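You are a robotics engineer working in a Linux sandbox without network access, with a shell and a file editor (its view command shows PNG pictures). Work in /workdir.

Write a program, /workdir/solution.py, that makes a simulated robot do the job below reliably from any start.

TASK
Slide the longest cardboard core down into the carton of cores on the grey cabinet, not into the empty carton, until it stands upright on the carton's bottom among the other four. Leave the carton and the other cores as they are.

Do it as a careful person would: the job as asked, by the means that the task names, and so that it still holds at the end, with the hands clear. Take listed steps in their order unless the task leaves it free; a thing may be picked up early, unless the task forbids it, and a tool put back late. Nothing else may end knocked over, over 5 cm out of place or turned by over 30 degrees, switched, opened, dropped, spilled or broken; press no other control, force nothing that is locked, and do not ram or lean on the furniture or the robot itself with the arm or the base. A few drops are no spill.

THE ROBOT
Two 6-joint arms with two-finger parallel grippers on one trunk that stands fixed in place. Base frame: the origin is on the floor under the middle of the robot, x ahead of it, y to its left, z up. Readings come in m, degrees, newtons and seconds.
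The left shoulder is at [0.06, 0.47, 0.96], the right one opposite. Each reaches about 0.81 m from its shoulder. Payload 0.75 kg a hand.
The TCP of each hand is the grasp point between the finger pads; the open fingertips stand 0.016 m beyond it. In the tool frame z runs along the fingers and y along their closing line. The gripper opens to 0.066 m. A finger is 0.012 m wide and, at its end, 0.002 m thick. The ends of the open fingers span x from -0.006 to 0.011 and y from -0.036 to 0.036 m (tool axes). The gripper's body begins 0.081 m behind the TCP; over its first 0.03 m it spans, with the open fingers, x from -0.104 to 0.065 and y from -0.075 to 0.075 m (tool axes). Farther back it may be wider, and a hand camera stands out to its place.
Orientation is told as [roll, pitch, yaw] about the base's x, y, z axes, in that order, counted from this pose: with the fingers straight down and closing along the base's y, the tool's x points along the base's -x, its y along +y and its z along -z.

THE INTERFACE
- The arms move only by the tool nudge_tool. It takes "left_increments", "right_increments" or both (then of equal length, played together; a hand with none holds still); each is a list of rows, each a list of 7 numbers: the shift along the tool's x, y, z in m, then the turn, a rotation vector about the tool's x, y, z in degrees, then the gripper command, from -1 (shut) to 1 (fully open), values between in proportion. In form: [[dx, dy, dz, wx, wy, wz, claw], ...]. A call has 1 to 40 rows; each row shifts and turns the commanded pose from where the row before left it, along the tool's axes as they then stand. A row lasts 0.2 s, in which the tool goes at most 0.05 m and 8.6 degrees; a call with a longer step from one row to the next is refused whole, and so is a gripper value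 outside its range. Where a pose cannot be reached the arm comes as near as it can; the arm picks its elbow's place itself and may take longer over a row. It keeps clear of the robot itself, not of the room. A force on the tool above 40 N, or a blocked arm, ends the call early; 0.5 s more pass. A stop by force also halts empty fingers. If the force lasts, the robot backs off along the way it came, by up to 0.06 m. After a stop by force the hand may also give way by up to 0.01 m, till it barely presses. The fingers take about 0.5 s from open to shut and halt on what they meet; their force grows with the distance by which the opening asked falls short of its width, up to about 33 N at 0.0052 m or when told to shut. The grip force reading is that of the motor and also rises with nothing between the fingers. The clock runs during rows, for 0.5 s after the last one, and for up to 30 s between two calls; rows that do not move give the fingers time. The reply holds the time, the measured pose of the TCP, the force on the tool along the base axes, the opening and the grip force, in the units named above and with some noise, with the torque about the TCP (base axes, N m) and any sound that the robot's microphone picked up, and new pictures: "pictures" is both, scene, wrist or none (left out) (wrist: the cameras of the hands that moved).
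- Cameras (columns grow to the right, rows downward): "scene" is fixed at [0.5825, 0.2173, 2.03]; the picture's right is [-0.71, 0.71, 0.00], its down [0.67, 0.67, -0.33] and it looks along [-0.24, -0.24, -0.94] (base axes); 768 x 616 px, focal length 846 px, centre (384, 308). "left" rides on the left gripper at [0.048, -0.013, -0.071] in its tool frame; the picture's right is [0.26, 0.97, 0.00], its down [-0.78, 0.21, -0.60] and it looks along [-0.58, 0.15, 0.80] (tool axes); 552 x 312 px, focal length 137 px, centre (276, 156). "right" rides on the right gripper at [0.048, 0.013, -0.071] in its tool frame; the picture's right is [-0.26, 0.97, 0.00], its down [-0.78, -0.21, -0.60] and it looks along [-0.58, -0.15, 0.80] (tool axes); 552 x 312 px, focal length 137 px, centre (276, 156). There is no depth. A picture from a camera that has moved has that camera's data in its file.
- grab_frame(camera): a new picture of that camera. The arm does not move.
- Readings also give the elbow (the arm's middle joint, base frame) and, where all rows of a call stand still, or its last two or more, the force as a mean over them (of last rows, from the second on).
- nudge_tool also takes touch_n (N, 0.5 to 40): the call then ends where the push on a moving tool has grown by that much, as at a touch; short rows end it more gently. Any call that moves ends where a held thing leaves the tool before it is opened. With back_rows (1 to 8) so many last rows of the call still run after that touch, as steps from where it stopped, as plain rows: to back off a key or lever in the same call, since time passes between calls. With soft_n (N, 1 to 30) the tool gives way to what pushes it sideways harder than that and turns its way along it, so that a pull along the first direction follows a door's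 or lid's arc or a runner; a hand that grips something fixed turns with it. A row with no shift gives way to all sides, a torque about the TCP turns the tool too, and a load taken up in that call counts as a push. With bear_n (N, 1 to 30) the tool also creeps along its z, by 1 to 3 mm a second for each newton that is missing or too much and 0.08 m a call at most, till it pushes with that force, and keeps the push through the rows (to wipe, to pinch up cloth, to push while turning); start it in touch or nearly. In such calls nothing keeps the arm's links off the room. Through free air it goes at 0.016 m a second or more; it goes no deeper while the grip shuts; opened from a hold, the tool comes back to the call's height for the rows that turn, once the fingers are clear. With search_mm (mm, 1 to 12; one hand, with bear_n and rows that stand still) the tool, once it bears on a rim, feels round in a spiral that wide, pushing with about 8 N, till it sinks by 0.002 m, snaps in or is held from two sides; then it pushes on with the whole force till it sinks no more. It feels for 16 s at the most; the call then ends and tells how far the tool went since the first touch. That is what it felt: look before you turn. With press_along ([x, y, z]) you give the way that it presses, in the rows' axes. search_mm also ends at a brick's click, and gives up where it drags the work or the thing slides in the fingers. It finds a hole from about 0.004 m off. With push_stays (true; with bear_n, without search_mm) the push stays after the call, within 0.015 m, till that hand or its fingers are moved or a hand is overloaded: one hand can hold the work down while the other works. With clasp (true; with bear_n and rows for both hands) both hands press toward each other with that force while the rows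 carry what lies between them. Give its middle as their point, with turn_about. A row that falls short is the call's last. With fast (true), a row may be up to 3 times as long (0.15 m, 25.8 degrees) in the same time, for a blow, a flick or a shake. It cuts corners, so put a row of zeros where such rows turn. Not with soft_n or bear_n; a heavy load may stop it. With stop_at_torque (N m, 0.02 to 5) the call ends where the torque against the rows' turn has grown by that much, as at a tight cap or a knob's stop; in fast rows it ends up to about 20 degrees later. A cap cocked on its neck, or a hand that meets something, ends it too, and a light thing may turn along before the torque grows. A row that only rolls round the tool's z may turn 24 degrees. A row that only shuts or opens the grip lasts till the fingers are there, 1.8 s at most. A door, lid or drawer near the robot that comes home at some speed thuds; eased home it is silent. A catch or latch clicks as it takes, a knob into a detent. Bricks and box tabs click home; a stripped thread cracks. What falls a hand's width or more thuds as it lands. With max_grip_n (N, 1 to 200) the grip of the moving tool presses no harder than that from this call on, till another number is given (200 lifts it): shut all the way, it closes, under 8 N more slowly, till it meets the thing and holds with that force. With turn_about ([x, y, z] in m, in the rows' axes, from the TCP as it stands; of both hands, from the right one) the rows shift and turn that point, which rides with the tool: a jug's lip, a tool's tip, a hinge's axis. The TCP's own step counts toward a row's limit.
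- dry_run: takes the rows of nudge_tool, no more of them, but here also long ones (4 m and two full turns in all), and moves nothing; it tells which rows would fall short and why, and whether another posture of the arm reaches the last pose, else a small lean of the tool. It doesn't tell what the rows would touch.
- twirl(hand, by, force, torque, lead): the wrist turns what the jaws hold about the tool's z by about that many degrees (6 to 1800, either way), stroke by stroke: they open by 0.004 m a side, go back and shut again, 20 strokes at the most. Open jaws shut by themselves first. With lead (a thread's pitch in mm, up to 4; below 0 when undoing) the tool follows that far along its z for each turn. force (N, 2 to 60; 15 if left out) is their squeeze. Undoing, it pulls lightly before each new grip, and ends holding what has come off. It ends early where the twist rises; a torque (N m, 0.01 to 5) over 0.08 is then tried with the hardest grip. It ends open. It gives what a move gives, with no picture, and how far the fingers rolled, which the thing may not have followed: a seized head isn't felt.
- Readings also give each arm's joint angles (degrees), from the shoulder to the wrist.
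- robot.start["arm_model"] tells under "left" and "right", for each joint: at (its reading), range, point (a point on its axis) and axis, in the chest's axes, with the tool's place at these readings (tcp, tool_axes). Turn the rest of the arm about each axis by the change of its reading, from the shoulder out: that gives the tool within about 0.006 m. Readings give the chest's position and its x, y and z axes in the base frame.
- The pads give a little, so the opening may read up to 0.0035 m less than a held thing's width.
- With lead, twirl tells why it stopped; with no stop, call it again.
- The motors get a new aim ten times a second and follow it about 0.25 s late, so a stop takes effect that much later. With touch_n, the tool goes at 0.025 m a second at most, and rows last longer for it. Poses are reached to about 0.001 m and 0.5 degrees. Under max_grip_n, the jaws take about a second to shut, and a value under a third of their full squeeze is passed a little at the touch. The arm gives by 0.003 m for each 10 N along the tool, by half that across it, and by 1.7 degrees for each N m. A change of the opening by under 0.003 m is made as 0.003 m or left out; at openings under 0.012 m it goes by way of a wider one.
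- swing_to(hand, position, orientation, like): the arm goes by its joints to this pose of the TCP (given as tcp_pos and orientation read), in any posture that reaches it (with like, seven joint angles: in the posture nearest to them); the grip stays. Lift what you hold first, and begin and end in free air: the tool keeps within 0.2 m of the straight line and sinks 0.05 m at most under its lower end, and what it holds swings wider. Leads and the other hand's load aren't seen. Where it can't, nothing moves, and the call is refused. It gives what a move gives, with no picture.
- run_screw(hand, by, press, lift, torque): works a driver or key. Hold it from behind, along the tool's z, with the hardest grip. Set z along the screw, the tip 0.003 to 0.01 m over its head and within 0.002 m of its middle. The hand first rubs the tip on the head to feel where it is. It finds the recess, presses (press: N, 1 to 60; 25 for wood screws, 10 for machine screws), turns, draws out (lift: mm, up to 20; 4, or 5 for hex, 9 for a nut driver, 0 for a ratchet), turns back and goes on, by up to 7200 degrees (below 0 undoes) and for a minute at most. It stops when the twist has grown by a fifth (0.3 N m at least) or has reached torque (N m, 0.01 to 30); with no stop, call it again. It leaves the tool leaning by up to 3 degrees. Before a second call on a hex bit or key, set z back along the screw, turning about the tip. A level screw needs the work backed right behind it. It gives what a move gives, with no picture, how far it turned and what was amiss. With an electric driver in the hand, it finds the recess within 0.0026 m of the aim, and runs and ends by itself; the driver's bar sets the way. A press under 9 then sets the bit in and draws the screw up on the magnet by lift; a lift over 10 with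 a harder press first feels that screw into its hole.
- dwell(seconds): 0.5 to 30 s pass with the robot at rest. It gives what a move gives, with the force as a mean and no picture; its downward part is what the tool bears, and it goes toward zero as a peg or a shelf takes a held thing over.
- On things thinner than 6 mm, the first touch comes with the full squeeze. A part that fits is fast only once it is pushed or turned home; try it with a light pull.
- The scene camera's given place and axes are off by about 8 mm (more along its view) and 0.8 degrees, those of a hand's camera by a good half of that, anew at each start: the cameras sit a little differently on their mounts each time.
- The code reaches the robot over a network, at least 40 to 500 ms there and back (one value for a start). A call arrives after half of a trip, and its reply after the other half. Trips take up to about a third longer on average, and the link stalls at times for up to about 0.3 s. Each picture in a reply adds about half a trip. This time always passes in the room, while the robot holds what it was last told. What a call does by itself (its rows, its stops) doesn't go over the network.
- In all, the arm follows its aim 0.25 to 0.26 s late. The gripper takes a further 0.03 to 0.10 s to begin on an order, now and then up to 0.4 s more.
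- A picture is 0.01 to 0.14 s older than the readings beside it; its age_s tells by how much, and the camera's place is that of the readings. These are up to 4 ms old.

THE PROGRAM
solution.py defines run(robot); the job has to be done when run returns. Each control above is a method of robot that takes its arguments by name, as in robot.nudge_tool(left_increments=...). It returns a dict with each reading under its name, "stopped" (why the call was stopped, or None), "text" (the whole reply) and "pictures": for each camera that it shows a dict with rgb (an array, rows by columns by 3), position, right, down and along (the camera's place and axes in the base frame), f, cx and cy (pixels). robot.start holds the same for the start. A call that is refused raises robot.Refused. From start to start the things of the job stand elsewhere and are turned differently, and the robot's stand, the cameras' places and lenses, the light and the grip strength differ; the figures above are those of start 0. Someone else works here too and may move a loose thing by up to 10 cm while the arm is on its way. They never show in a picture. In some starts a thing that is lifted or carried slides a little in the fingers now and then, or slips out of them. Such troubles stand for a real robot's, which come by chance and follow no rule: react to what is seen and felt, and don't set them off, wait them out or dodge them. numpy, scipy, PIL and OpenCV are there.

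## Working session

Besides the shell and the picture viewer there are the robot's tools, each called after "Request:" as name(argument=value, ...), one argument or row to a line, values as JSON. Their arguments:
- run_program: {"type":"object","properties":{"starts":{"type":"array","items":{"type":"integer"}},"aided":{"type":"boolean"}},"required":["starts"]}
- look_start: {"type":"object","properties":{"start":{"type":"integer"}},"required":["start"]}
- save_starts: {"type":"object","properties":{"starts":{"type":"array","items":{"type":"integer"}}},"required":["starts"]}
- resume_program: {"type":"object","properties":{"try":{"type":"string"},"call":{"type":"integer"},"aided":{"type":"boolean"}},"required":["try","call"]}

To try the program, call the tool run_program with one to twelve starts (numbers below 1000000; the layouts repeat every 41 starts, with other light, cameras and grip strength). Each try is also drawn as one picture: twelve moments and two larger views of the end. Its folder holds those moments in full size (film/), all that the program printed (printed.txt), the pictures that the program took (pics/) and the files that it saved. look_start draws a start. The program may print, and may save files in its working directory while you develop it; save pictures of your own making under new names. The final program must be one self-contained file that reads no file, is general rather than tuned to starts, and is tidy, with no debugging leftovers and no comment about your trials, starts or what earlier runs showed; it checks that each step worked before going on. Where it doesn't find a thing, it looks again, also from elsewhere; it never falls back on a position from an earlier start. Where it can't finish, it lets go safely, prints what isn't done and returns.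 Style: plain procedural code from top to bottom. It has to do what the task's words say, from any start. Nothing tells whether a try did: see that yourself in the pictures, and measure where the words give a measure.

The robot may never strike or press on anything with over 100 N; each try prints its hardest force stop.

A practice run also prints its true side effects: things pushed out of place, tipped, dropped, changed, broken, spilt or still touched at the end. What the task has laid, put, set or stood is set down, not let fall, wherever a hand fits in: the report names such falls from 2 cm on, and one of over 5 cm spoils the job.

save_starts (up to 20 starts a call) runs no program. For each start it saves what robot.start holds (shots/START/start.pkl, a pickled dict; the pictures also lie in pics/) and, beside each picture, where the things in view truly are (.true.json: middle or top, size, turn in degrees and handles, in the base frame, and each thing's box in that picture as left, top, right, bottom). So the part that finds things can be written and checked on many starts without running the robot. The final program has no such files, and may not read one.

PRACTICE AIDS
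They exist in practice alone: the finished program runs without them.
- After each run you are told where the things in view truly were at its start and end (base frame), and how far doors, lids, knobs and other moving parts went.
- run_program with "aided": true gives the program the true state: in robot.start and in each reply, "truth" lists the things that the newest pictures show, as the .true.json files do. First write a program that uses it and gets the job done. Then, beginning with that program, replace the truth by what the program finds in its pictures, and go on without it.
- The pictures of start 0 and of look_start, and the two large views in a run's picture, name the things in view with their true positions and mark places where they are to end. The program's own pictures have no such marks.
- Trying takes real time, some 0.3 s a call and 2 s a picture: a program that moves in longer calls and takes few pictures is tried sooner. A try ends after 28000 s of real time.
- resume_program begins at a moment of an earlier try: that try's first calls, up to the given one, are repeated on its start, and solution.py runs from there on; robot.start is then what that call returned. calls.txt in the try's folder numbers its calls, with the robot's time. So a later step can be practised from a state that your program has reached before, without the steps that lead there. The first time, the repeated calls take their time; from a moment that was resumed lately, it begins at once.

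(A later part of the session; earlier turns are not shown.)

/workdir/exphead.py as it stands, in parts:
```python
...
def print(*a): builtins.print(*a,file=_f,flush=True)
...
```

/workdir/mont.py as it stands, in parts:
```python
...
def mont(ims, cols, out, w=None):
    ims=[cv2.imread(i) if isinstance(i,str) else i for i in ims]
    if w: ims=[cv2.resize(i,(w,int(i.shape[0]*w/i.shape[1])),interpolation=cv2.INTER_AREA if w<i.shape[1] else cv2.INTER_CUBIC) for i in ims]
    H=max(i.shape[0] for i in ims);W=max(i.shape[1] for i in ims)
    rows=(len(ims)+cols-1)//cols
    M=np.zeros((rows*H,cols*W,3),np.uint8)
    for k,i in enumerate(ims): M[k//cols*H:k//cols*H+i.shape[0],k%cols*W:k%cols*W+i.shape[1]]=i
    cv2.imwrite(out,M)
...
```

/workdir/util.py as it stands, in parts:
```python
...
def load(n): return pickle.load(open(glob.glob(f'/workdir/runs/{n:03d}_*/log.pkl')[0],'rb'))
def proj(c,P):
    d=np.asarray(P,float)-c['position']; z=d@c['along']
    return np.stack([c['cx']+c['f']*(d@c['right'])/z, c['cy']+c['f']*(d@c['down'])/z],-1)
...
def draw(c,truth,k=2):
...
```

```bash
cd /workdir && ls && cat exphead.py && cat plan.py
```

```text
calib.py
dump.py
exphead.py
exphead2.py
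mont.py
pics
plan.py
reach.py
runs
shots
solution.py
start0
t_plan.py
util.py
viz
import pickle, builtins
import numpy as np
from scipy.spatial.transform import Rotation as Rot
_f=open('out.txt','w')
def print(*a): builtins.print(*a,file=_f,flush=True)
DOWN = np.diag([-1.0, 1.0, -1.0])
LEVEL = np.array([[0, 0, 1.0], [0, 1, 0], [-1, 0, 0]])
UPPER, FORE, HAND = 0.306, 0.3, 0.2
SH = {'left': np.array([.06, .47, .96]), 'right': np.array([.06, -.47, .96])}
S = {}; LOG = []; CMD={}; WAY={}
def rot(axes, angles):
    return Rot.from_euler(axes, angles, degrees=True).as_matrix()
def tool_pose(hand):
    return np.array(S[hand + '_tcp_pos']), rot('xyz', S[hand + '_orientation']) @ DOWN
def polar(az, r, h, dip, side=0, roll=0):
    d = np.hypot(r, h)
    a = np.degrees(np.arccos(np.clip((UPPER**2 + d*d - FORE**2) / (2*UPPER*d), -1, 1)))
    b = np.degrees(np.arccos(np.clip((FORE**2 + d*d - UPPER**2) / (2*FORE*d), -1, 1)))
    el = np.degrees(np.arctan2(h, r))
    return np.array([az, el + a, a + b, dip + el - b, side, roll])
def joints(hand, p, R):
    w = p - HAND * R[:, 2] - SH[hand]
    az = np.degrees(np.arctan2(w[1], w[0]))
    return polar(az, np.hypot(w[0], w[1]), w[2], *Rot.from_matrix(rot('z', -az) @ R @ LEVEL.T).as_euler('YZX', degrees=True))
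def pose_of(hand, q):
    up, fore = np.radians([q[1], q[1] - q[2]])
    R = rot('z', q[0]) @ rot('YZX', [q[3] - q[1] + q[2], q[4], q[5]]) @ LEVEL
    w = [UPPER*np.cos(up) + FORE*np.cos(fore), 0, UPPER*np.sin(up) + FORE*np.sin(fore)]
    return SH[hand] + rot('z', q[0]) @ w + HAND * R[:, 2], R
def level(hand, p, dip=0):
    d = np.array(p) - SH[hand]
    return polar(np.degrees(np.arctan2(d[1], d[0])), np.hypot(d[0], d[1]) - HAND*np.cos(np.radians(dip)), d[2]+HAND*np.sin(np.radians(dip)), dip)
def slack(q):
    r = UPPER*np.cos(np.radians(q[1])) + FORE*np.cos(np.radians(q[1]-q[2]))
    return np.array([0.1, 2.0*max(r,0.2), 0.4, 0.2, 0, 0])
def now(hand): return joints(hand, *tool_pose(hand))
def note(tag, r):
    S.update(r); LOG.append((tag, r))
    t=r.get('truth')
    if t and r.get('pictures'):
        c=[(a['centre'],a['tilt']) for a in t if a['name']=='cardboard core' and a['size'][2]>.28]
        if c:
            for h in SH:
                p,R=tool_pose(h); rel=R.T@(np.array(c[0][0])-p)
                if np.linalg.norm(rel)<0.16: print('      core',c[0],'rel',(rel*1000).round(0),'w',r[h+'_grip_width'],r[h+'_grasp_force'])
def follow(robot, tag, hand, path, claw, pictures='none', **kw):
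    last = now(hand); trim = CMD[hand] - last - slack(last)*WAY[hand]; trim[4:]=0
    cmds=[CMD[hand]]
    for q in path:
        way=np.where(np.abs(q-last)>0.02, np.sign(q-last), WAY[hand])
        if (way!=WAY[hand])[1:3].any(): cmds.append(last+trim+slack(last)*way)
        cmds.append(q+trim+slack(q)*way); last=q; WAY[hand]=way
    poses=[pose_of(hand,c) for c in cmds]
    rows = np.array([[*(a[1].T @ (b[0] - a[0])), *Rot.from_matrix(a[1].T @ b[1]).as_rotvec(degrees=True), claw] for a, b in zip(poses, poses[1:])]).tolist()
    CMD[hand]=cmds[-1]
    for i in range(0, len(rows), 40):
        r = robot.nudge_tool(**{hand + '_increments': rows[i:i + 40]}, pictures=pictures if i + 40 >= len(rows) else 'none', **kw)
        S.update(r)
        if r['stopped'] or 'out of reach' in r['text']:
            print(r['text'].split('\n')[-3:]); CMD[hand]=now(hand); WAY[hand]*=0
            break
    e=tool_pose(hand)[0]-pose_of(hand,path[-1])[0]
    print(tag,hand[0],len(rows),'t',r['clock'],'err',(rot('z',-path[-1][0])@e*1000).round(1),(now(hand)-path[-1]).round(1),'F',round(np.linalg.norm(r[hand+'_ft_force'])))
    note(tag+' '+hand,r)
    return r
def swing(robot,tag,hand,qs,claw=1,**kw):
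    path=[]; q0=now(hand)
    for q in qs:
        d=q-q0; n=int(np.ceil(max(np.abs(d[:4]).sum()/7,np.abs(d[5])/6.5,1)))
        path+=[q0+d*t for t in np.linspace(0,1,n+1)[1:]]; q0=q
    return follow(robot,tag,hand,path,claw,**kw)
def line(robot,tag,hand,pts,claw,step=0.012,**kw):
    p0,R=tool_pose(hand); a=np.array([*p0,-np.degrees(np.arcsin(R[2,2]))]); path=[]
    for b in pts:
        b=np.array([*b,0][:4]); n=int(np.ceil(max(np.linalg.norm((b-a)[:3])/step,abs(b-a)[3]/2,1)))
        path+=[level(hand,(a+(b-a)*t)[:3],(a+(b-a)*t)[3]) for t in np.linspace(0,1,n+1)[1:]]; a=b
    return follow(robot,tag,hand,path,claw,**kw)
def begin(robot):
    note('start',robot.start)
    for h in SH: CMD[h]=now(h); WAY[h]=np.zeros(6)
    t = robot.start['truth']
    core = np.array([a for a in t if a['name'] == 'cardboard core' and a['size'][2] > 0.28][0]['centre'])
    c = min([a for a in t if a['name'] == 'cardboard core' and abs(a['size'][2] - 0.265) < .001], key=lambda a: a['centre'][1])['centre']
    return core[:2], np.array([c[0], c[1] + 0.1])
def core_now(default):
    for tag,r in LOG[::-1]:
        for a in r.get('truth') or []:
            if a['name']=='cardboard core' and a['size'][2]>.28: return np.array(a['centre'][:2])
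    return default
RADIUS, LENGTH, TABLE = 0.028, 0.29, 0.95
CARTON = np.array([0.28, 0.24, 0.17]); RIM = TABLE + CARTON[2]; FLOOR = TABLE + 0.004
STRETCH = 0.58
HAND_POINTS = np.array([[x, s * y, z] for s in (-1, 1) for x, y, z in (
    (0.006, 0.036, 0.016), (0.012, 0.05, -0.015), (0.02, 0.07, -0.045), (0.03, 0.075, -0.08), (0.03, 0.075, -0.11),
    (0.03, 0.04, -0.095), (0.065, 0.025, -0.07), (0.065, 0.025, -0.11), (0.04, 0.04, -0.14), (0.04, 0.04, -0.18), (0.04, 0.04, -0.22))])
def reach(hand, point, offset=(0, 0, 0), dip=0, side=0, roll=0):
    d = np.asarray(point) - SH[hand]
    ahead = rot('YZX', [dip, side, roll]) @ LEVEL @ np.add(offset, [0, 0, HAND])
    dist = np.hypot(d[0], d[1])
    az = np.degrees(np.arctan2(d[1], d[0]) - np.arcsin(ahead[1] / dist))
    return polar(az, np.sqrt(dist**2 - ahead[1]**2) - ahead[0], d[2] - ahead[2], dip, side, roll)
def stretch(q):
    return np.sqrt(UPPER**2 + FORE**2 + 2 * UPPER * FORE * np.cos(np.radians(q[2])))
def in_carton(carton, p):
    return (np.asarray(p)[..., :2] - carton[:2]) @ rot('z', carton[2])[:2, :2]
def gap_to_cores(p, cores):
    d = p[:, None] - np.asarray(cores)
    side, over = np.hypot(d[..., 0], d[..., 1]) - RADIUS, d[..., 2]
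    return np.where(over > 0, np.hypot(np.maximum(side, 0), over), side).min(1)
def gap_to_walls(p, carton):
    d = np.abs(in_carton(carton, p)) - CARTON[:2] / 2
    side = np.where(d.max(1) > 0, np.linalg.norm(np.maximum(d, 0), axis=1), -d.max(1))
    return np.hypot(side, np.maximum(p[:, 2] - RIM, 0))
def arm_gap(hand, q, carton, cores):
    p, R = pose_of(hand, q)
    elbow = SH[hand] + rot('ZY', [q[0], -q[1]]) @ [UPPER, 0, 0]
    links = np.linspace(p - HAND * R[:, 2], elbow, 8)
    pts = np.vstack([p + HAND_POINTS @ R.T, links])
    size = np.r_[np.zeros(len(HAND_POINTS)), np.full(8, 0.035)]
    return (np.minimum(gap_to_cores(pts, cores), gap_to_walls(pts, carton) + 0.01) - size).min()
def load_gap(hand, q, foot, carton, cores):
    p, R = pose_of(hand, q)
    a = np.linspace(0, 2 * np.pi, 16, endpoint=False)
    skin = np.concatenate([foot * t + RADIUS * np.c_[0 * a, np.cos(a), np.sin(a)] for t in (1, 0.7, 0.4)])
    pts = p + skin @ R.T
    return np.minimum(gap_to_cores(pts, cores), gap_to_walls(pts, carton)).min()
def route(hand, stations, foot, step):
    path = []
    for a, b in zip(stations, stations[1:]):
        n = int(np.ceil(max(np.linalg.norm((b - a)[:3]) / step, np.abs(b - a)[3:].max() / 2.5, 1)))
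        path += [reach(hand, s[:3], foot, *s[3:]) for s in np.linspace(a, b, n + 1)[1:]]
    return path
def station(hand, point, foot, side=0):
    for dip in range(0, -25, -1):
        if stretch(reach(hand, point, foot, dip, side)) <= STRETCH: break
    return np.array([*point, dip, side, 0.0])
def best_place(hand, foot, carton, cores):
    best = (-1, None)
    for side in (0, -22, 22):
        for u in np.arange(-0.06, 0.061, 0.01):
            for v in np.arange(-0.06, 0.061, 0.01):
                point = np.array([*(carton[:2] + [u, v]), FLOOR])
                q = reach(hand, point, foot, 0, side)
                if stretch(q) > STRETCH: continue
                p, R = pose_of(hand, q)
                back = reach(hand, p - 0.06 * R[:, 2], side=side)
                gap = min(load_gap(hand, q, foot, carton, cores) - 0.008, arm_gap(hand, q, carton, cores), arm_gap(hand, back, carton, cores))
                value = min(gap, 0.025) - 0.15 * np.hypot(u, v) - 0.002 * (side != 0)
                if gap > 0.012 and value > best[0]: best = (value, np.array([*point, 0, side, 0]))
    return best[1]
def plan_insert(hand, xy, foot, carton, cores):
    place = best_place(hand, foot, carton, cores)
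    if place is None: return None
    high, side = RIM + 0.03, place[4]
    inward = SH[hand][:2] - xy; inward /= np.linalg.norm(inward)
    lifted = station(hand, [*(xy + 0.015 * inward), TABLE + 0.035], foot)
    best = None
    turn = rot('z', carton[2])[:2, :2]
    for k in (0, 1):
        for s in (-1, 1):
            for t in np.linspace(-1, 1, 5):
                normal = s * turn[:, k]
                gate = carton[:2] + normal * CARTON[k] / 2 + t * (CARTON[1 - k] / 2 - 0.06) * turn[:, 1 - k]
                outer, inner = gate + 0.06 * normal, gate - 0.06 * normal
                above = next(z for z in np.arange(high, FLOOR, -0.005) if stretch(reach(hand, [*place[:2], z], foot, 0, side)) <= STRETCH or z < FLOOR + 0.04)
                st = [lifted, station(hand, [*outer, high], foot), station(hand, [*inner, high], foot, side), station(hand, [*place[:2], above], foot, side), station(hand, [*place[:2], FLOOR + 0.03], foot, side)]
                cost = sum(np.linalg.norm((a - b)[:3]) for a, b in zip(st, st[1:])) + 0.03 * max(-a[3] for a in st)
                if best and cost >= best[0]: continue
                path = route(hand, st, foot, 0.02)
                if all(stretch(q) < STRETCH + 0.006 and min(arm_gap(hand, q, carton, cores), load_gap(hand, q, foot, carton, cores)) > 0.012 for q in path):
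                    best = (cost, st + [place])
    return best
def layout(box):
    return np.array([*box, 90.0]), np.array([[box[0]+u, box[1]+v, FLOOR+l] for u, v, l in ((0,-.1,.265),(.08,-.05,.24),(.08,.02,.265),(.08,.09,.24))])
```

```bash
cd /workdir && cat util.py mont.py calib.py && wc -l solution.py && sed -n '/^def job/,$p' solution.py && ls runs && ls runs/008_start0 && ls viz
```

```text
import pickle, glob, numpy as np, cv2
from mont import mont
def load(n): return pickle.load(open(glob.glob(f'/workdir/runs/{n:03d}_*/log.pkl')[0],'rb'))
def proj(c,P):
    d=np.asarray(P,float)-c['position']; z=d@c['along']
    return np.stack([c['cx']+c['f']*(d@c['right'])/z, c['cy']+c['f']*(d@c['down'])/z],-1)
def ring(x,y,z,r=0.028,n=40):
    a=np.linspace(0,2*np.pi,n); return np.stack([x+r*np.cos(a),y+r*np.sin(a),z+0*a],-1)
def draw(c,truth,k=2):
    im=cv2.resize(c['rgb'][:,:,::-1],None,fx=k,fy=k,interpolation=cv2.INTER_CUBIC)
    for t in truth:
        if t['name']=='cardboard core':
            P=ring(*t['centre'][:2],t['centre'][2]+t['size'][2]/2)
            if ((P-c['position'])@c['along']).min()>0.01:
                for u in proj(c,P)*k: cv2.circle(im,(int(u[0]),int(u[1])),1,(0,0,255),-1)
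    return im
import sys, cv2, numpy as np
def mont(ims, cols, out, w=None):
    ims=[cv2.imread(i) if isinstance(i,str) else i for i in ims]
    if w: ims=[cv2.resize(i,(w,int(i.shape[0]*w/i.shape[1])),interpolation=cv2.INTER_AREA if w<i.shape[1] else cv2.INTER_CUBIC) for i in ims]
    H=max(i.shape[0] for i in ims);W=max(i.shape[1] for i in ims)
    rows=(len(ims)+cols-1)//cols
    M=np.zeros((rows*H,cols*W,3),np.uint8)
    for k,i in enumerate(ims): M[k//cols*H:k//cols*H+i.shape[0],k%cols*W:k%cols*W+i.shape[1]]=i
    cv2.imwrite(out,M)
if __name__=='__main__':
    mont(sys.argv[3:],int(sys.argv[2]),sys.argv[1])
from util import *
import json
from scipy.spatial.transform import Rotation as Rot
from scipy.optimize import least_squares
np.set_printoptions(precision=3,suppress=True,linewidth=200)
def pts(t):
    if t['name']=='cardboard core':
        return np.vstack([ring(*t['centre'][:2],z) for z in t['foot_top_z']])
    a=np.radians(t['yaw']); R=np.array([[np.cos(a),-np.sin(a),0],[np.sin(a),np.cos(a),0],[0,0,1]])
    return np.array([t['centre']+R@(np.array(t['size'])*[i,j,k]/2) for i in(-1,1) for j in(-1,1) for k in(-1,1)])
def adj(c,x):
    A=np.array([c['right'],c['down'],c['along']]).T
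    B=A@Rot.from_rotvec(x[3:6],degrees=True).as_matrix()
    return dict(c,position=c['position']+A@x[:3]/1000,right=B[:,0],down=B[:,1],along=B[:,2],f=c['f']*(1+x[6]/100))
def res(x,obs):
    out=[]
    for c,ts in obs:
        H,W=c['rgb'].shape[:2]; c2=adj(c,x)
        for t in ts:
            if 'box' not in t or 'centre' not in t or t.get('tilt'): continue
            P=pts(t)
            if ((P-c['position'])@c['along']).min()<0.05: continue
            u=proj(c2,P); b=np.r_[u.min(0),u.max(0)]; B=np.array(t['box'])
            ok=(B>1)&(B<[W-2,H-2,W-2,H-2])
            if ok.all(): out+=list((b-B))
    return np.array(out)
def fit(obs,tag,free_f=True):
    w=np.array([1/20]*3+[1/3]*3+[1/20 if free_f else 100])*0.3
    r0=res(np.zeros(7),obs)
    if len(r0)<8: return
    s=least_squares(lambda x:np.r_[res(x,obs),x*w],np.zeros(7),loss='soft_l1')
    r=res(s.x,obs); print(tag,len(r),'before',np.abs(r0).mean().round(1),'after',np.abs(r).mean().round(2),s.x.round(1))
    return s.x
if __name__=='__main__':
    L=load(7)
    for t,r in L[1:9]:
        if len(r.get('pictures',{}))==1:
            h=list(r['pictures'])[0]; fit([(r['pictures'][h],r['truth'])],t)
    for i in range(28):
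        s=pickle.load(open(f'shots/{i}/start.pkl','rb'))
        for h in ('scene','right'):
            T=json.load(open(f'shots/{i}/pics/000_{h}.true.json'))['things']
            if i<14: fit([(s['pictures'][h],T)],f'{i}{h}')
220 solution.py
def job(robot):
    core,box=begin(robot)
    for hand,s,azs,dip in (('left',-1,(52,30),36),('right',1,(48,22),40)):
        q=now(hand)
        swing(robot,'up',hand,[q+[0,12,0,0,0,0],polar(q[0],0.2,0.5,20,0,q[5]),polar(s*azs[0],0.2,0.5,0,0,s*80)],pictures='wrist')
        swing(robot,'survey',hand,[polar(s*azs[0],0.2,0.535,dip,0,s*165)],pictures='wrist')
        still(robot,'half',hand,0,pictures='wrist'); still(robot,'closed',hand,-1,pictures='wrist')
        swing(robot,'survey',hand,[polar(s*azs[1],0.2,0.535,dip,0,s*165)],pictures='wrist')
        swing(robot,'park',hand,[polar(0,0.2,0.5,0,0,0)],pictures='wrist')
        still(robot,'half',hand,0,pictures='wrist'); still(robot,'closed',hand,-1,pictures='wrist'); still(robot,'opened',hand,1)
    note('scene',robot.grab_frame(camera='scene'))
    core=core_now(core); carton,cores=layout(box); foot=np.array([.252,0,0])
    plans=[(plan_insert(h,core,foot,carton,cores),h) for h in SH if stretch(reach(h,[*core,TABLE],foot))<STRETCH]
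    hand=min([(p[0],h) for p,h in plans if p])[1]
    z=TABLE+foot[0]
    def at(back,zz=z):
        c=core_now(core); u=c-SH[hand][:2]; u/=np.linalg.norm(u); return [*(c-back*u),zz]
    swing(robot,'pre',hand,[level(hand,at(0.15,1.38))],pictures='both')
    line(robot,'pre',hand,[at(0.13)],1,0.02,pictures='wrist')
    line(robot,'near',hand,[at(0.08)],1,0.01,pictures='wrist')
    line(robot,'near',hand,[at(0.045)],1,0.01,pictures='wrist')
    line(robot,'in',hand,[at(-0.003)],1,0.008,pictures='wrist')
    still(robot,'shut',hand,-1,max_grip_n=22,pictures='wrist')
    foot=np.array([tool_pose(hand)[0][2]-TABLE,0,-0.003]); core=core_now(core)
    st=plan_insert(hand,core,foot,carton,cores)[1]
    print([s.round(3).tolist() for s in st])
    a=np.array([*core,TABLE,0,0,0])
    for k,b in enumerate(st):
        r=follow(robot,f'leg{k}',hand,route(hand,[a,b],foot,0.012 if 0<k<5 else 0.005),-1,pictures='both'); a=b
        print('   true',long_core()['centre'],long_core()['tilt'],'want',(b[:3]+[0,0,.145]).round(3))
        if r['stopped'] or r[hand+'_grip_width']<0.03:
            builtins.print('lost',k,r['text'].split('\n')[-2:])
            note('lost',robot.dwell(seconds=2)); note('lost',robot.grab_frame(camera='scene')); return
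    still(robot,'open',hand,1,pictures='wrist')
    p,R=tool_pose(hand); side=st[-1][4]
    follow(robot,'back',hand,route(hand,[np.array([*p,0,side,0]),np.array([*(p-0.06*R[:,2]),0,side,0]),np.array([*(p-0.08*R[:,2]+[0,0,0.17]),0,side,0])],np.zeros(3),0.015),1,pictures='both')
    swing(robot,'survey',hand,[polar((-1 if hand=='left' else 1)*45,0.2,0.535,38,0,(-1 if hand=='left' else 1)*165)],pictures='both')
003_start0
004_start1
005_start1
006_start23
007_start2
008_start0
008_start1
008_start3
008_start4
008_start5
008_start6
008_start7
008_start8
calls.txt
film
film.png
log.pkl
out.txt
pics
printed.txt
solution.py
a.png
b.png
m0.png
m12.png
m18.png
m24.png
m6.png
```

```bash
cd /workdir && cat runs/008_start0/printed.txt | head -40; cat runs/008_start0/out.txt; ls runs/008_start0/pics | head -60
```

```text
up l 30 t 6.7 err [ 1.7 -2.3 -1.3] [-0.8 -0.4 -0.6  0.7  0.9  0.8] F 8
survey l 14 t 10.6 err [ 1.1  2.4 -0. ] [-0.2  0.3  0.7 -0.9  1.1  0.1] F 20
survey l 4 t 16.1 err [-1.1  3.1  0.9] [ 0.1 -0.1 -0.5  0.5  0.7 -0. ] F 20
park l 27 t 22.5 err [ 5.   4.6 -6.7] [ 0.6 -0.3  0.8 -0.3  0.1 -0.5] F 19
up r 24 t 33.9 err [ 1.8 -1.  -4.8] [-0.4 -0.1  0.4  0.5  0.6 -0. ] F 17
survey r 15 t 38.0 err [-4.6  2.4  5.8] [ 0.1  1.   0.4 -0.8  0.4 -0.4] F 24
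survey r 5 t 43.8 err [ 0.6 -1.4 -2.9] [-1.1  0.4  1.1 -0.6  1.5 -0.5] F 5
park r 27 t 50.2 err [ 9.7  2.9 -6.2] [-0.5 -1.5 -0.8  0.6  1.8  1.4] F 16
pre l 13 t 60.1 err [ 0.1 -0.3  0.3] [-0.4  0.   0.  -0.2  0.7  0.5] F 14
pre l 10 t 63.3 err [-0.4  2.4  4.5] [ 0.2  0.2 -0.5  0.3  0.3  0.1] F 7
near l 7 t 65.8 err [-0.4  1.7 -2.2] [ 0.1  0.   0.3 -0.2  0.2  0.6] F 12
      core ([0.5, 0.115, 1.095], 0) rel [105.  -3.  81.] w 0.0659 0.0
near l 4 t 67.6 err [ 0.2 -0.2 -2.4] [-0.1 -0.1  0.2 -0.2  0.2  0.4] F 13
      core ([0.5, 0.115, 1.095], 0) rel [104.  -1.  45.] w 0.0659 0.0
in l 6 t 69.9 err [ 0.8  2.3 -1.4] [ 0.2 -0.2 -0.1  0.2  0.1  0.2] F 15
      core ([0.506, 0.116, 1.096], 2) rel [105.   2.   1.] w 0.0659 0.0
      core ([0.504, 0.121, 1.096], 3) rel [105.   4.  -4.] w 0.051 19.1
[[0.492, 0.13, 0.985, 0.0, 0.0, 0.0], [0.382, 0.02, 1.15, 0.0, 0.0, 0.0], [0.382, -0.1, 1.15, -11.0, 0.0, 0.0], [0.412, -0.16, 0.99, -3.0, 0.0, 0.0], [0.412, -0.16, 0.984, -3.0, 0.0, 0.0], [0.412, -0.16, 0.954, 0.0, 0.0, 0.0]]
leg0 l 10 t 75.7 err [ 1.7 -1.2 -5. ] [-0.2 -0.4  0.2 -0.2  0.3  0.2] F 10
      core ([0.493, 0.132, 1.126], 3) rel [105.   3.  -4.] w 0.051 18.2
   true [0.493, 0.132, 1.126] 3 want [0.492 0.13  1.13 ]
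leg1 l 20 t 81.4 err [-2.5 -0.3  3.8] [-0.3  0.2 -0.3  0.2  0.7  0.6] F 26
      core ([0.378, 0.024, 1.3], 4) rel [105.  -2.  -7.] w 0.0497 19.0
   true [0.378, 0.024, 1.3] 4 want [0.382 0.02  1.295]
leg2 l 12 t 85.0 err [ 1.9  3.9 -2.9] [ 0.3 -0.2  0.3 -0.5  0.1  0.7] F 21
      core ([0.373, -0.071, 1.29], 14) rel [105.   1.  -7.] w 0.0497 18.6
   true [0.373, -0.071, 1.29] 14 want [ 0.382 -0.1    1.295]
leg3 l 17 t 89.5 err [ 2.8  0.8 -2.7] [ 0.1 -0.8 -0.9  0.3  0.   0.6] F 29
      core ([0.412, -0.15, 1.133], 6) rel [105.   3.  -7.] w 0.0497 19.1
   true [0.412, -0.15, 1.133] 6 want [ 0.412 -0.16   1.135]
leg4 l 2 t 91.1 err [ 1.7  1.6 -6.2] [ 0.1 -0.3  0.1  0.4  0.2  0.6] F 32
      core ([0.411, -0.147, 1.123], 6) rel [106.   3.  -7.] w 0.0497 19.1
   true [0.411, -0.147, 1.123] 6 want [ 0.412 -0.16   1.129]
leg5 l 8 t 93.9 err [-1.5 -0.7  3.9] [-0.1  0.4  0.2 -0.3  0.2  0.4] F 28
      core ([0.412, -0.155, 1.104], 4) rel [105.   2.  -7.] w 0.0497 18.6
   true [0.412, -0.155, 1.104] 4 want [ 0.412 -0.16   1.099]
      core ([0.411, -0.161, 1.1], 2) rel [109.  -1.  -2.] w 0.0659 0.1
back l 20 t 101.0 err [-3.5  0.1  4.7] [-0.1  2.7  4.6 -2.4  0.4  0.5] F 7
survey l 27 t 107.7 err [ 0.4 -1.1  8. ] [-0.7 -1.7 -4.   2.   0.9  0.3] F 11
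000_left.json
000_left.png
000_right.json
000_right.png
000_scene.json
000_scene.png
001_left.json
001_left.png
003_left.json
003_left.png
004_left.json
004_left.png
006_left.json
006_left.png
007_left.json
007_left.png
008_left.json
008_left.png
010_left.json
010_left.png
011_left.json
011_left.png
014_right.json
014_right.png
016_right.json
016_right.png
017_right.json
017_right.png
019_right.json
019_right.png
020_right.json
020_right.png
021_right.json
021_right.png
023_right.json
023_right.png
024_right.json
024_right.png
027_scene.json
027_scene.png
028_left.json
028_left.png
028_scene.json
028_scene.png
029_left.json
029_left.png
030_left.json
030_left.png
032_left.json
032_left.png
033_left.json
033_left.png
034_left.json
034_left.png
036_left.json
036_left.png
036_scene.json
036_scene.png
037_left.json
037_left.png
```

View /workdir/runs/008_start0/film.png

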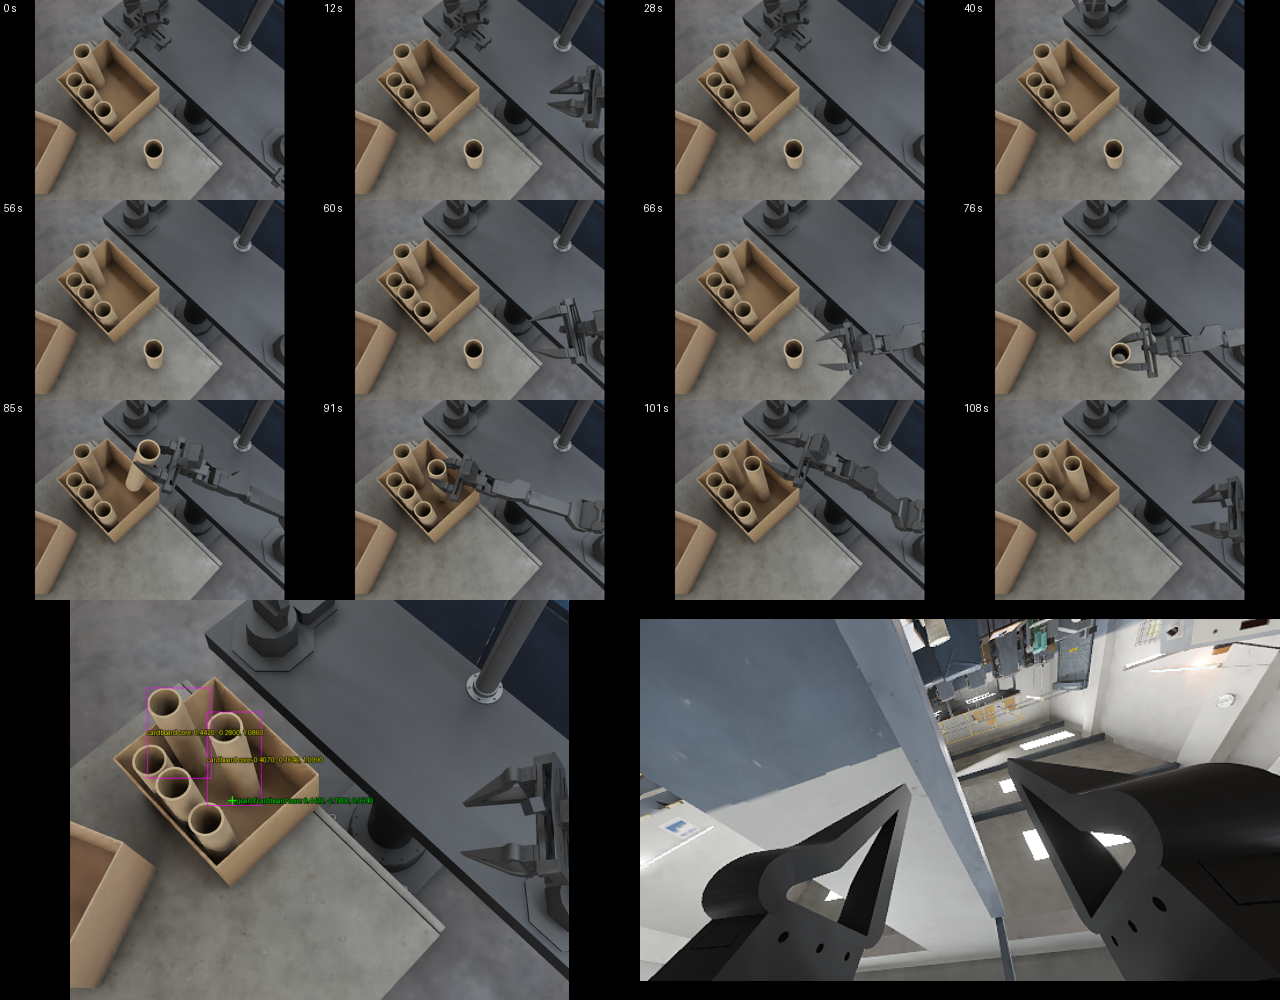

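```bash
cd /workdir && cat > v1.py <<'E'
from util import *
import sys
def L(s): return pickle.load(open(f'runs/008_start{s}/log.pkl','rb'))
ims=[]
for s in (0,1,3,4):
    for t,r in L(s)[:22]:
        if t.startswith('survey'):
            h=t.split()[1]; ims.append(draw(r['pictures'][h],r['truth'],1)[:,:,:])
mont(ims,4,'viz/a.png')
E
python v1.py
```

```text
(no output)
```

View /workdir/viz/a.png

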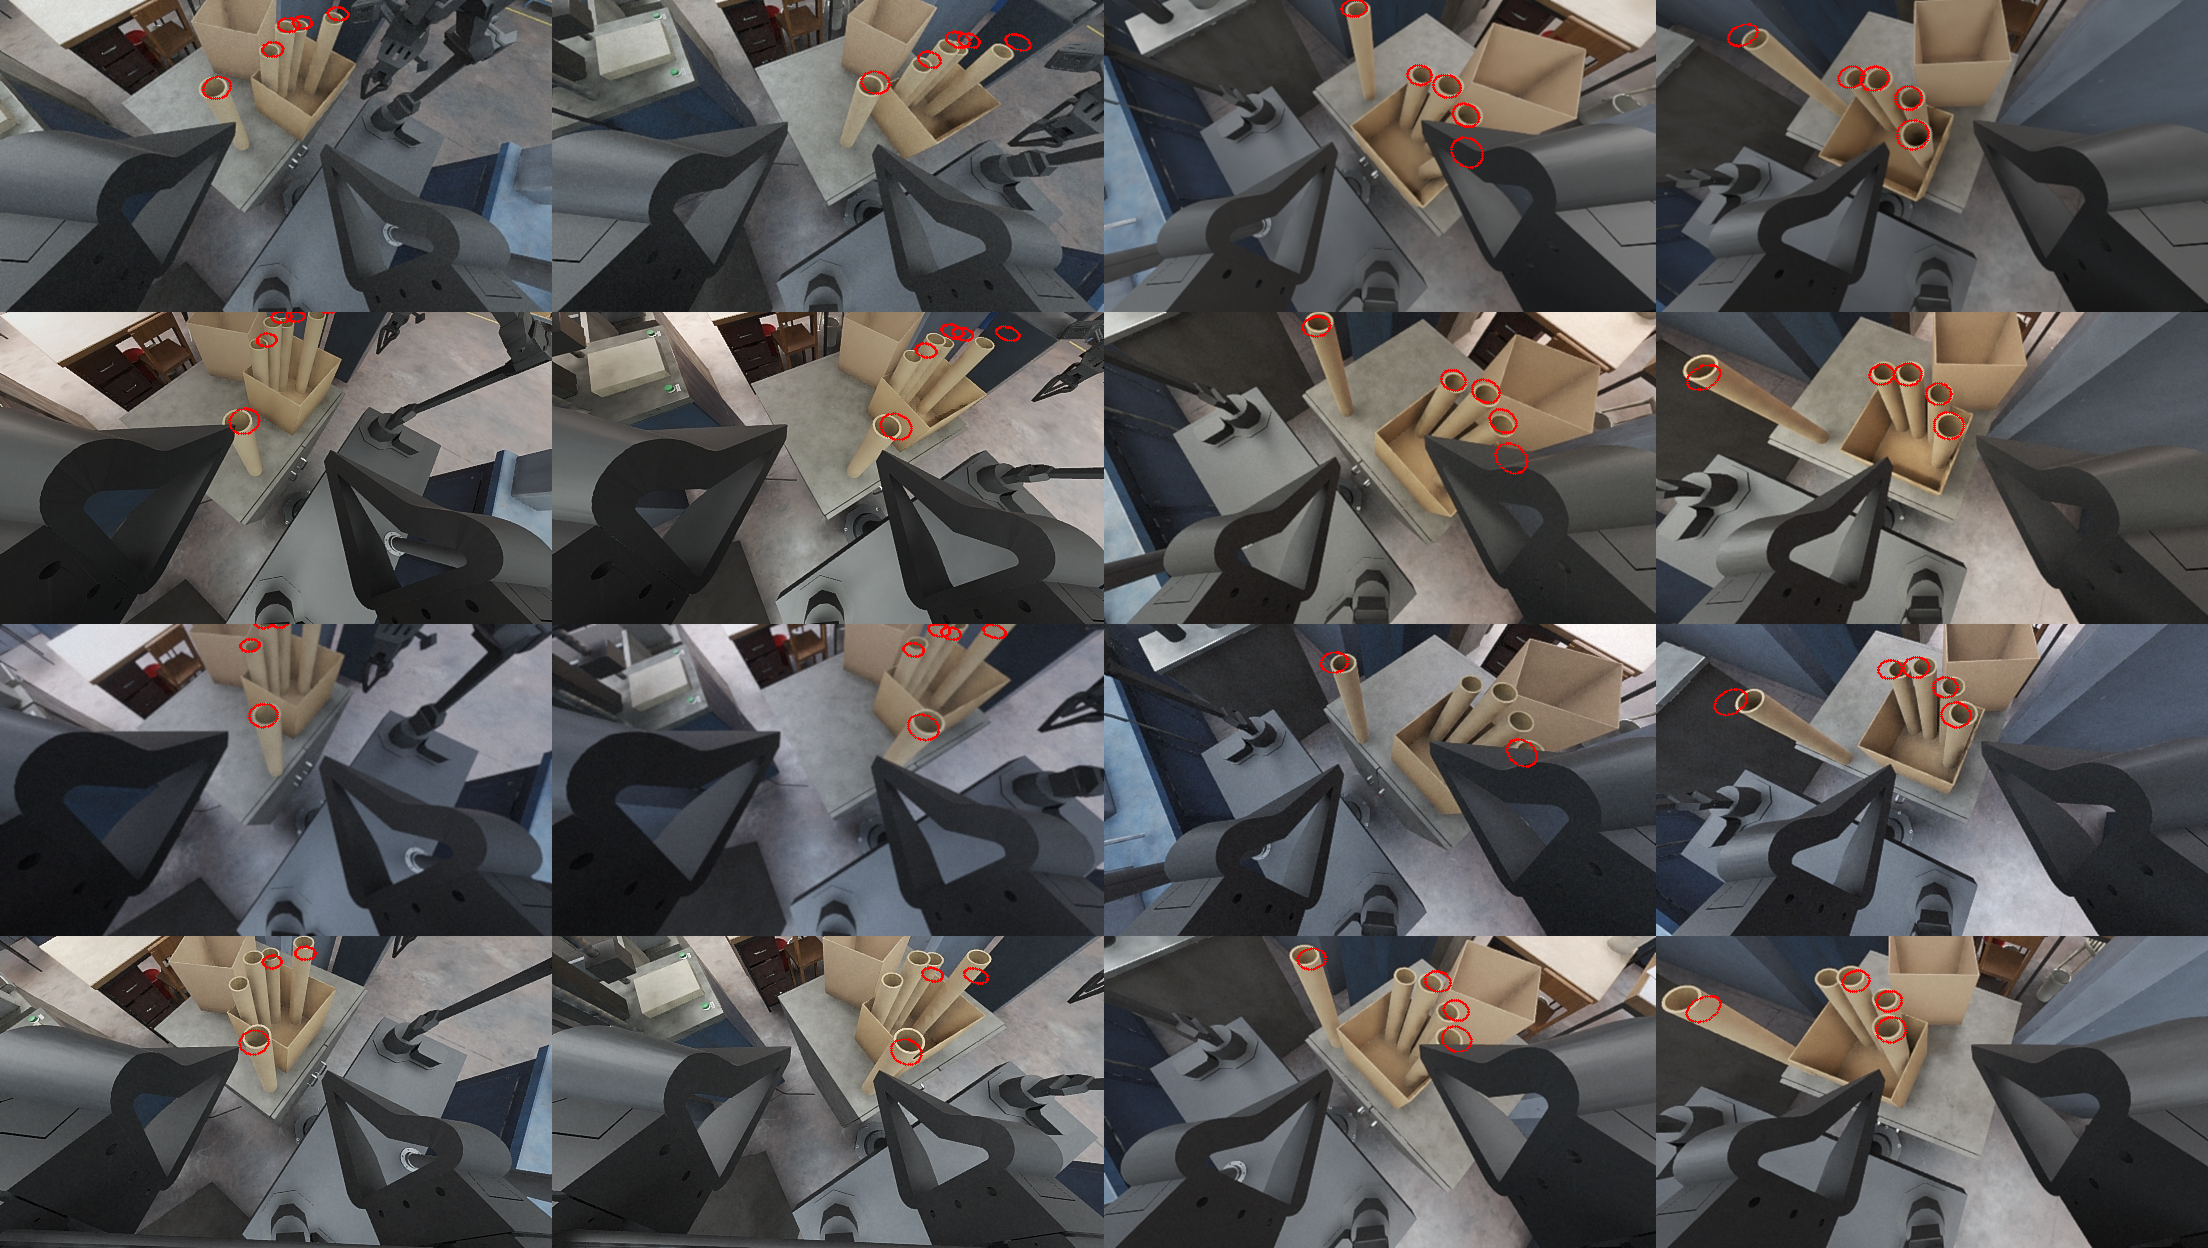

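```bash
cd /workdir && cat > v2.py <<'E'
from util import *
from scipy.spatial.transform import Rotation as Rot
np.set_printoptions(precision=4,suppress=True,linewidth=200)
DOWN=np.diag([-1.,1,-1])
def L(s): return pickle.load(open(f'runs/008_start{s}/log.pkl','rb'))
for s in (0,1,3,4):
    l=L(s)
    for i,(t,r) in enumerate(l[:22]):
        if t.startswith(('survey','park')) and l[i+1][0].startswith('half'):
            h=t.split()[1]; a=r['pictures'][h]; b=l[i+1][1]['pictures'][h]
            ga,gb=[cv2.cvtColor(x['rgb'],cv2.COLOR_RGB2GRAY)[:110].astype(np.float32) for x in (a,b)]
            sh=cv2.phaseCorrelate(ga,gb,cv2.createHanningWindow(ga.shape[::-1],cv2.CV_32F))
            R=Rot.from_euler('xyz',r[h+'_orientation'],degrees=True).as_matrix()@DOWN
            print(s,t,np.round(sh[0],2),'age',a.get('age_s'),'dpos',np.array(b['position'])-a['position'],'dal',np.array(b['along'])-a['along'],'cam',R.T@(a['position']-np.array(r[h+'_tcp_pos'])),R.T@a['along'],a['f'])
print(a.keys())
E
python v2.py
```

```text
0 survey left [ 0.9 -1.2] age 0.023 dpos [0.0005 0.0005 0.0001] dal [-0.0056  0.0035 -0.0021] cam [ 0.0481 -0.0155 -0.0716] [-0.5762  0.1543  0.8025] 136.6
0 park left [-1.86 -1.11] age 0.036 dpos [-0.0001  0.0019  0.0003] dal [-0.0035  0.0023  0.0042] cam [ 0.0483 -0.0153 -0.0716] [-0.5766  0.1526  0.8027] 136.6
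0 survey right [-0.39 -1.63] age 0.024 dpos [0.0007 0.0004 0.0002] dal [-0.0045 -0.0039 -0.0016] cam [ 0.0485  0.0144 -0.0705] [-0.5776 -0.1526  0.8019] 136.6
0 park right [-0.04 -1.06] age 0.026 dpos [ 0.0001 -0.0015 -0.0002] dal [-0.0032  0.0044  0.0058] cam [ 0.049   0.0144 -0.0707] [-0.5764 -0.1529  0.8027] 136.6
1 survey left [ 0.12 -1.18] age 0.053 dpos [0.001  0.0002 0.0001] dal [-0.0058 -0.0022 -0.0007] cam [ 0.0479 -0.0158 -0.0717] [-0.5758  0.1533  0.803 ] 136.6
1 park left [-0.36 -0.37] age 0.051 dpos [-0.0001  0.0021 -0.0005] dal [ 0.0001 -0.0033  0.0009] cam [ 0.0479 -0.0156 -0.0713] [-0.5766  0.1543  0.8023] 136.6
1 survey right [-0.45 -1.85] age 0.05 dpos [ 0.0005 -0.0003 -0.0003] dal [-0.0037  0.0012 -0.0005] cam [ 0.049   0.0142 -0.0706] [-0.5778 -0.1524  0.8017] 136.6
1 park right [ 0.07 -0.14] age 0.025 dpos [-0.0001 -0.0013 -0.0004] dal [-0.0016  0.003   0.0031] cam [ 0.049   0.0142 -0.0705] [-0.5765 -0.1514  0.803 ] 136.6
3 survey left [-0.26 -0.39] age 0.071 dpos [0.0004 0.0003 0.0002] dal [-0.0043 -0.0019 -0.0004] cam [ 0.048  -0.0157 -0.0713] [-0.5757  0.1532  0.8032] 136.6
3 park left [ 0.16 -0.73] age 0.072 dpos [0.0001 0.0002 0.0004] dal [-0.0013 -0.0015  0.0023] cam [ 0.048  -0.0155 -0.0716] [-0.5768  0.152   0.8025] 136.6
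3 survey right [-1.71 -1.41] age 0.086 dpos [ 0.0007 -0.0012  0.0006] dal [-0.0002 -0.0019 -0.0004] cam [ 0.0489  0.014  -0.0706] [-0.5761 -0.1516  0.8032] 136.6
3 park right [-0.   -0.61] age 0.073 dpos [ 0.0002 -0.0006 -0.0007] dal [-0.0008  0.0027  0.0017] cam [ 0.0489  0.0142 -0.0707] [-0.5779 -0.1531  0.8017] 136.6
4 survey left [-0.9  -1.83] age 0.095 dpos [0.0002 0.0005 0.0004] dal [-0.0079 -0.002  -0.0012] cam [ 0.0484 -0.0156 -0.0714] [-0.577   0.1521  0.8025] 136.6
4 park left [-0.07 -0.83] age 0.102 dpos [-0.0002  0.0013  0.0003] dal [-0.0005 -0.0025  0.0015] cam [ 0.0483 -0.0153 -0.0716] [-0.5782  0.1539  0.8013] 136.6
4 survey right [-0.19 -1.94] age 0.087 dpos [ 0.0006 -0.0006 -0.0003] dal [-0.0055  0.0021 -0.0006] cam [ 0.0499  0.0145 -0.0703] [-0.5763 -0.1517  0.803 ] 136.6
4 park right [ 1.11 -0.1 ] age 0.088 dpos [ 0.0002 -0.0006 -0.0004] dal [-0.0004  0.005   0.002 ] cam [ 0.0495  0.0141 -0.0699] [-0.5779 -0.1526  0.8017] 136.6
dict_keys(['position', 'right', 'down', 'along', 'f', 'cx', 'cy', 'age_s', 'rgb'])
```

```bash
cd /workdir && cat > v3.py <<'E'
from util import *
def L(s): return pickle.load(open(f'runs/008_start{s}/log.pkl','rb'))
def rect(c,z,x0=0.25,x1=0.8,y0=-0.5,y1=0.4,res=0.002):
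    X,Y=np.meshgrid(np.arange(x1,x0,-res),np.arange(y1,y0,-res),indexing='ij')
    P=np.stack([X,Y,X*0+z],-1); u=proj(c,P).astype(np.float32)
    u[((P-c['position'])@c['along'])<0.02]=-1
    return cv2.remap(c['rgb'][:,:,::-1],u[...,0],u[...,1],cv2.INTER_CUBIC)
ims=[]
for s in (0,3,5,6,8):
    for t,r in L(s)[:22]:
        if t.startswith('survey'):
            h=t.split()[1]; ims.append(rect(r['pictures'][h],1.22))
        if t=='scene': ims.append(rect(r['pictures']['scene'],1.22))
mont(ims,5,'viz/a.png')
E
python v3.py
```

```text
(no output)
```

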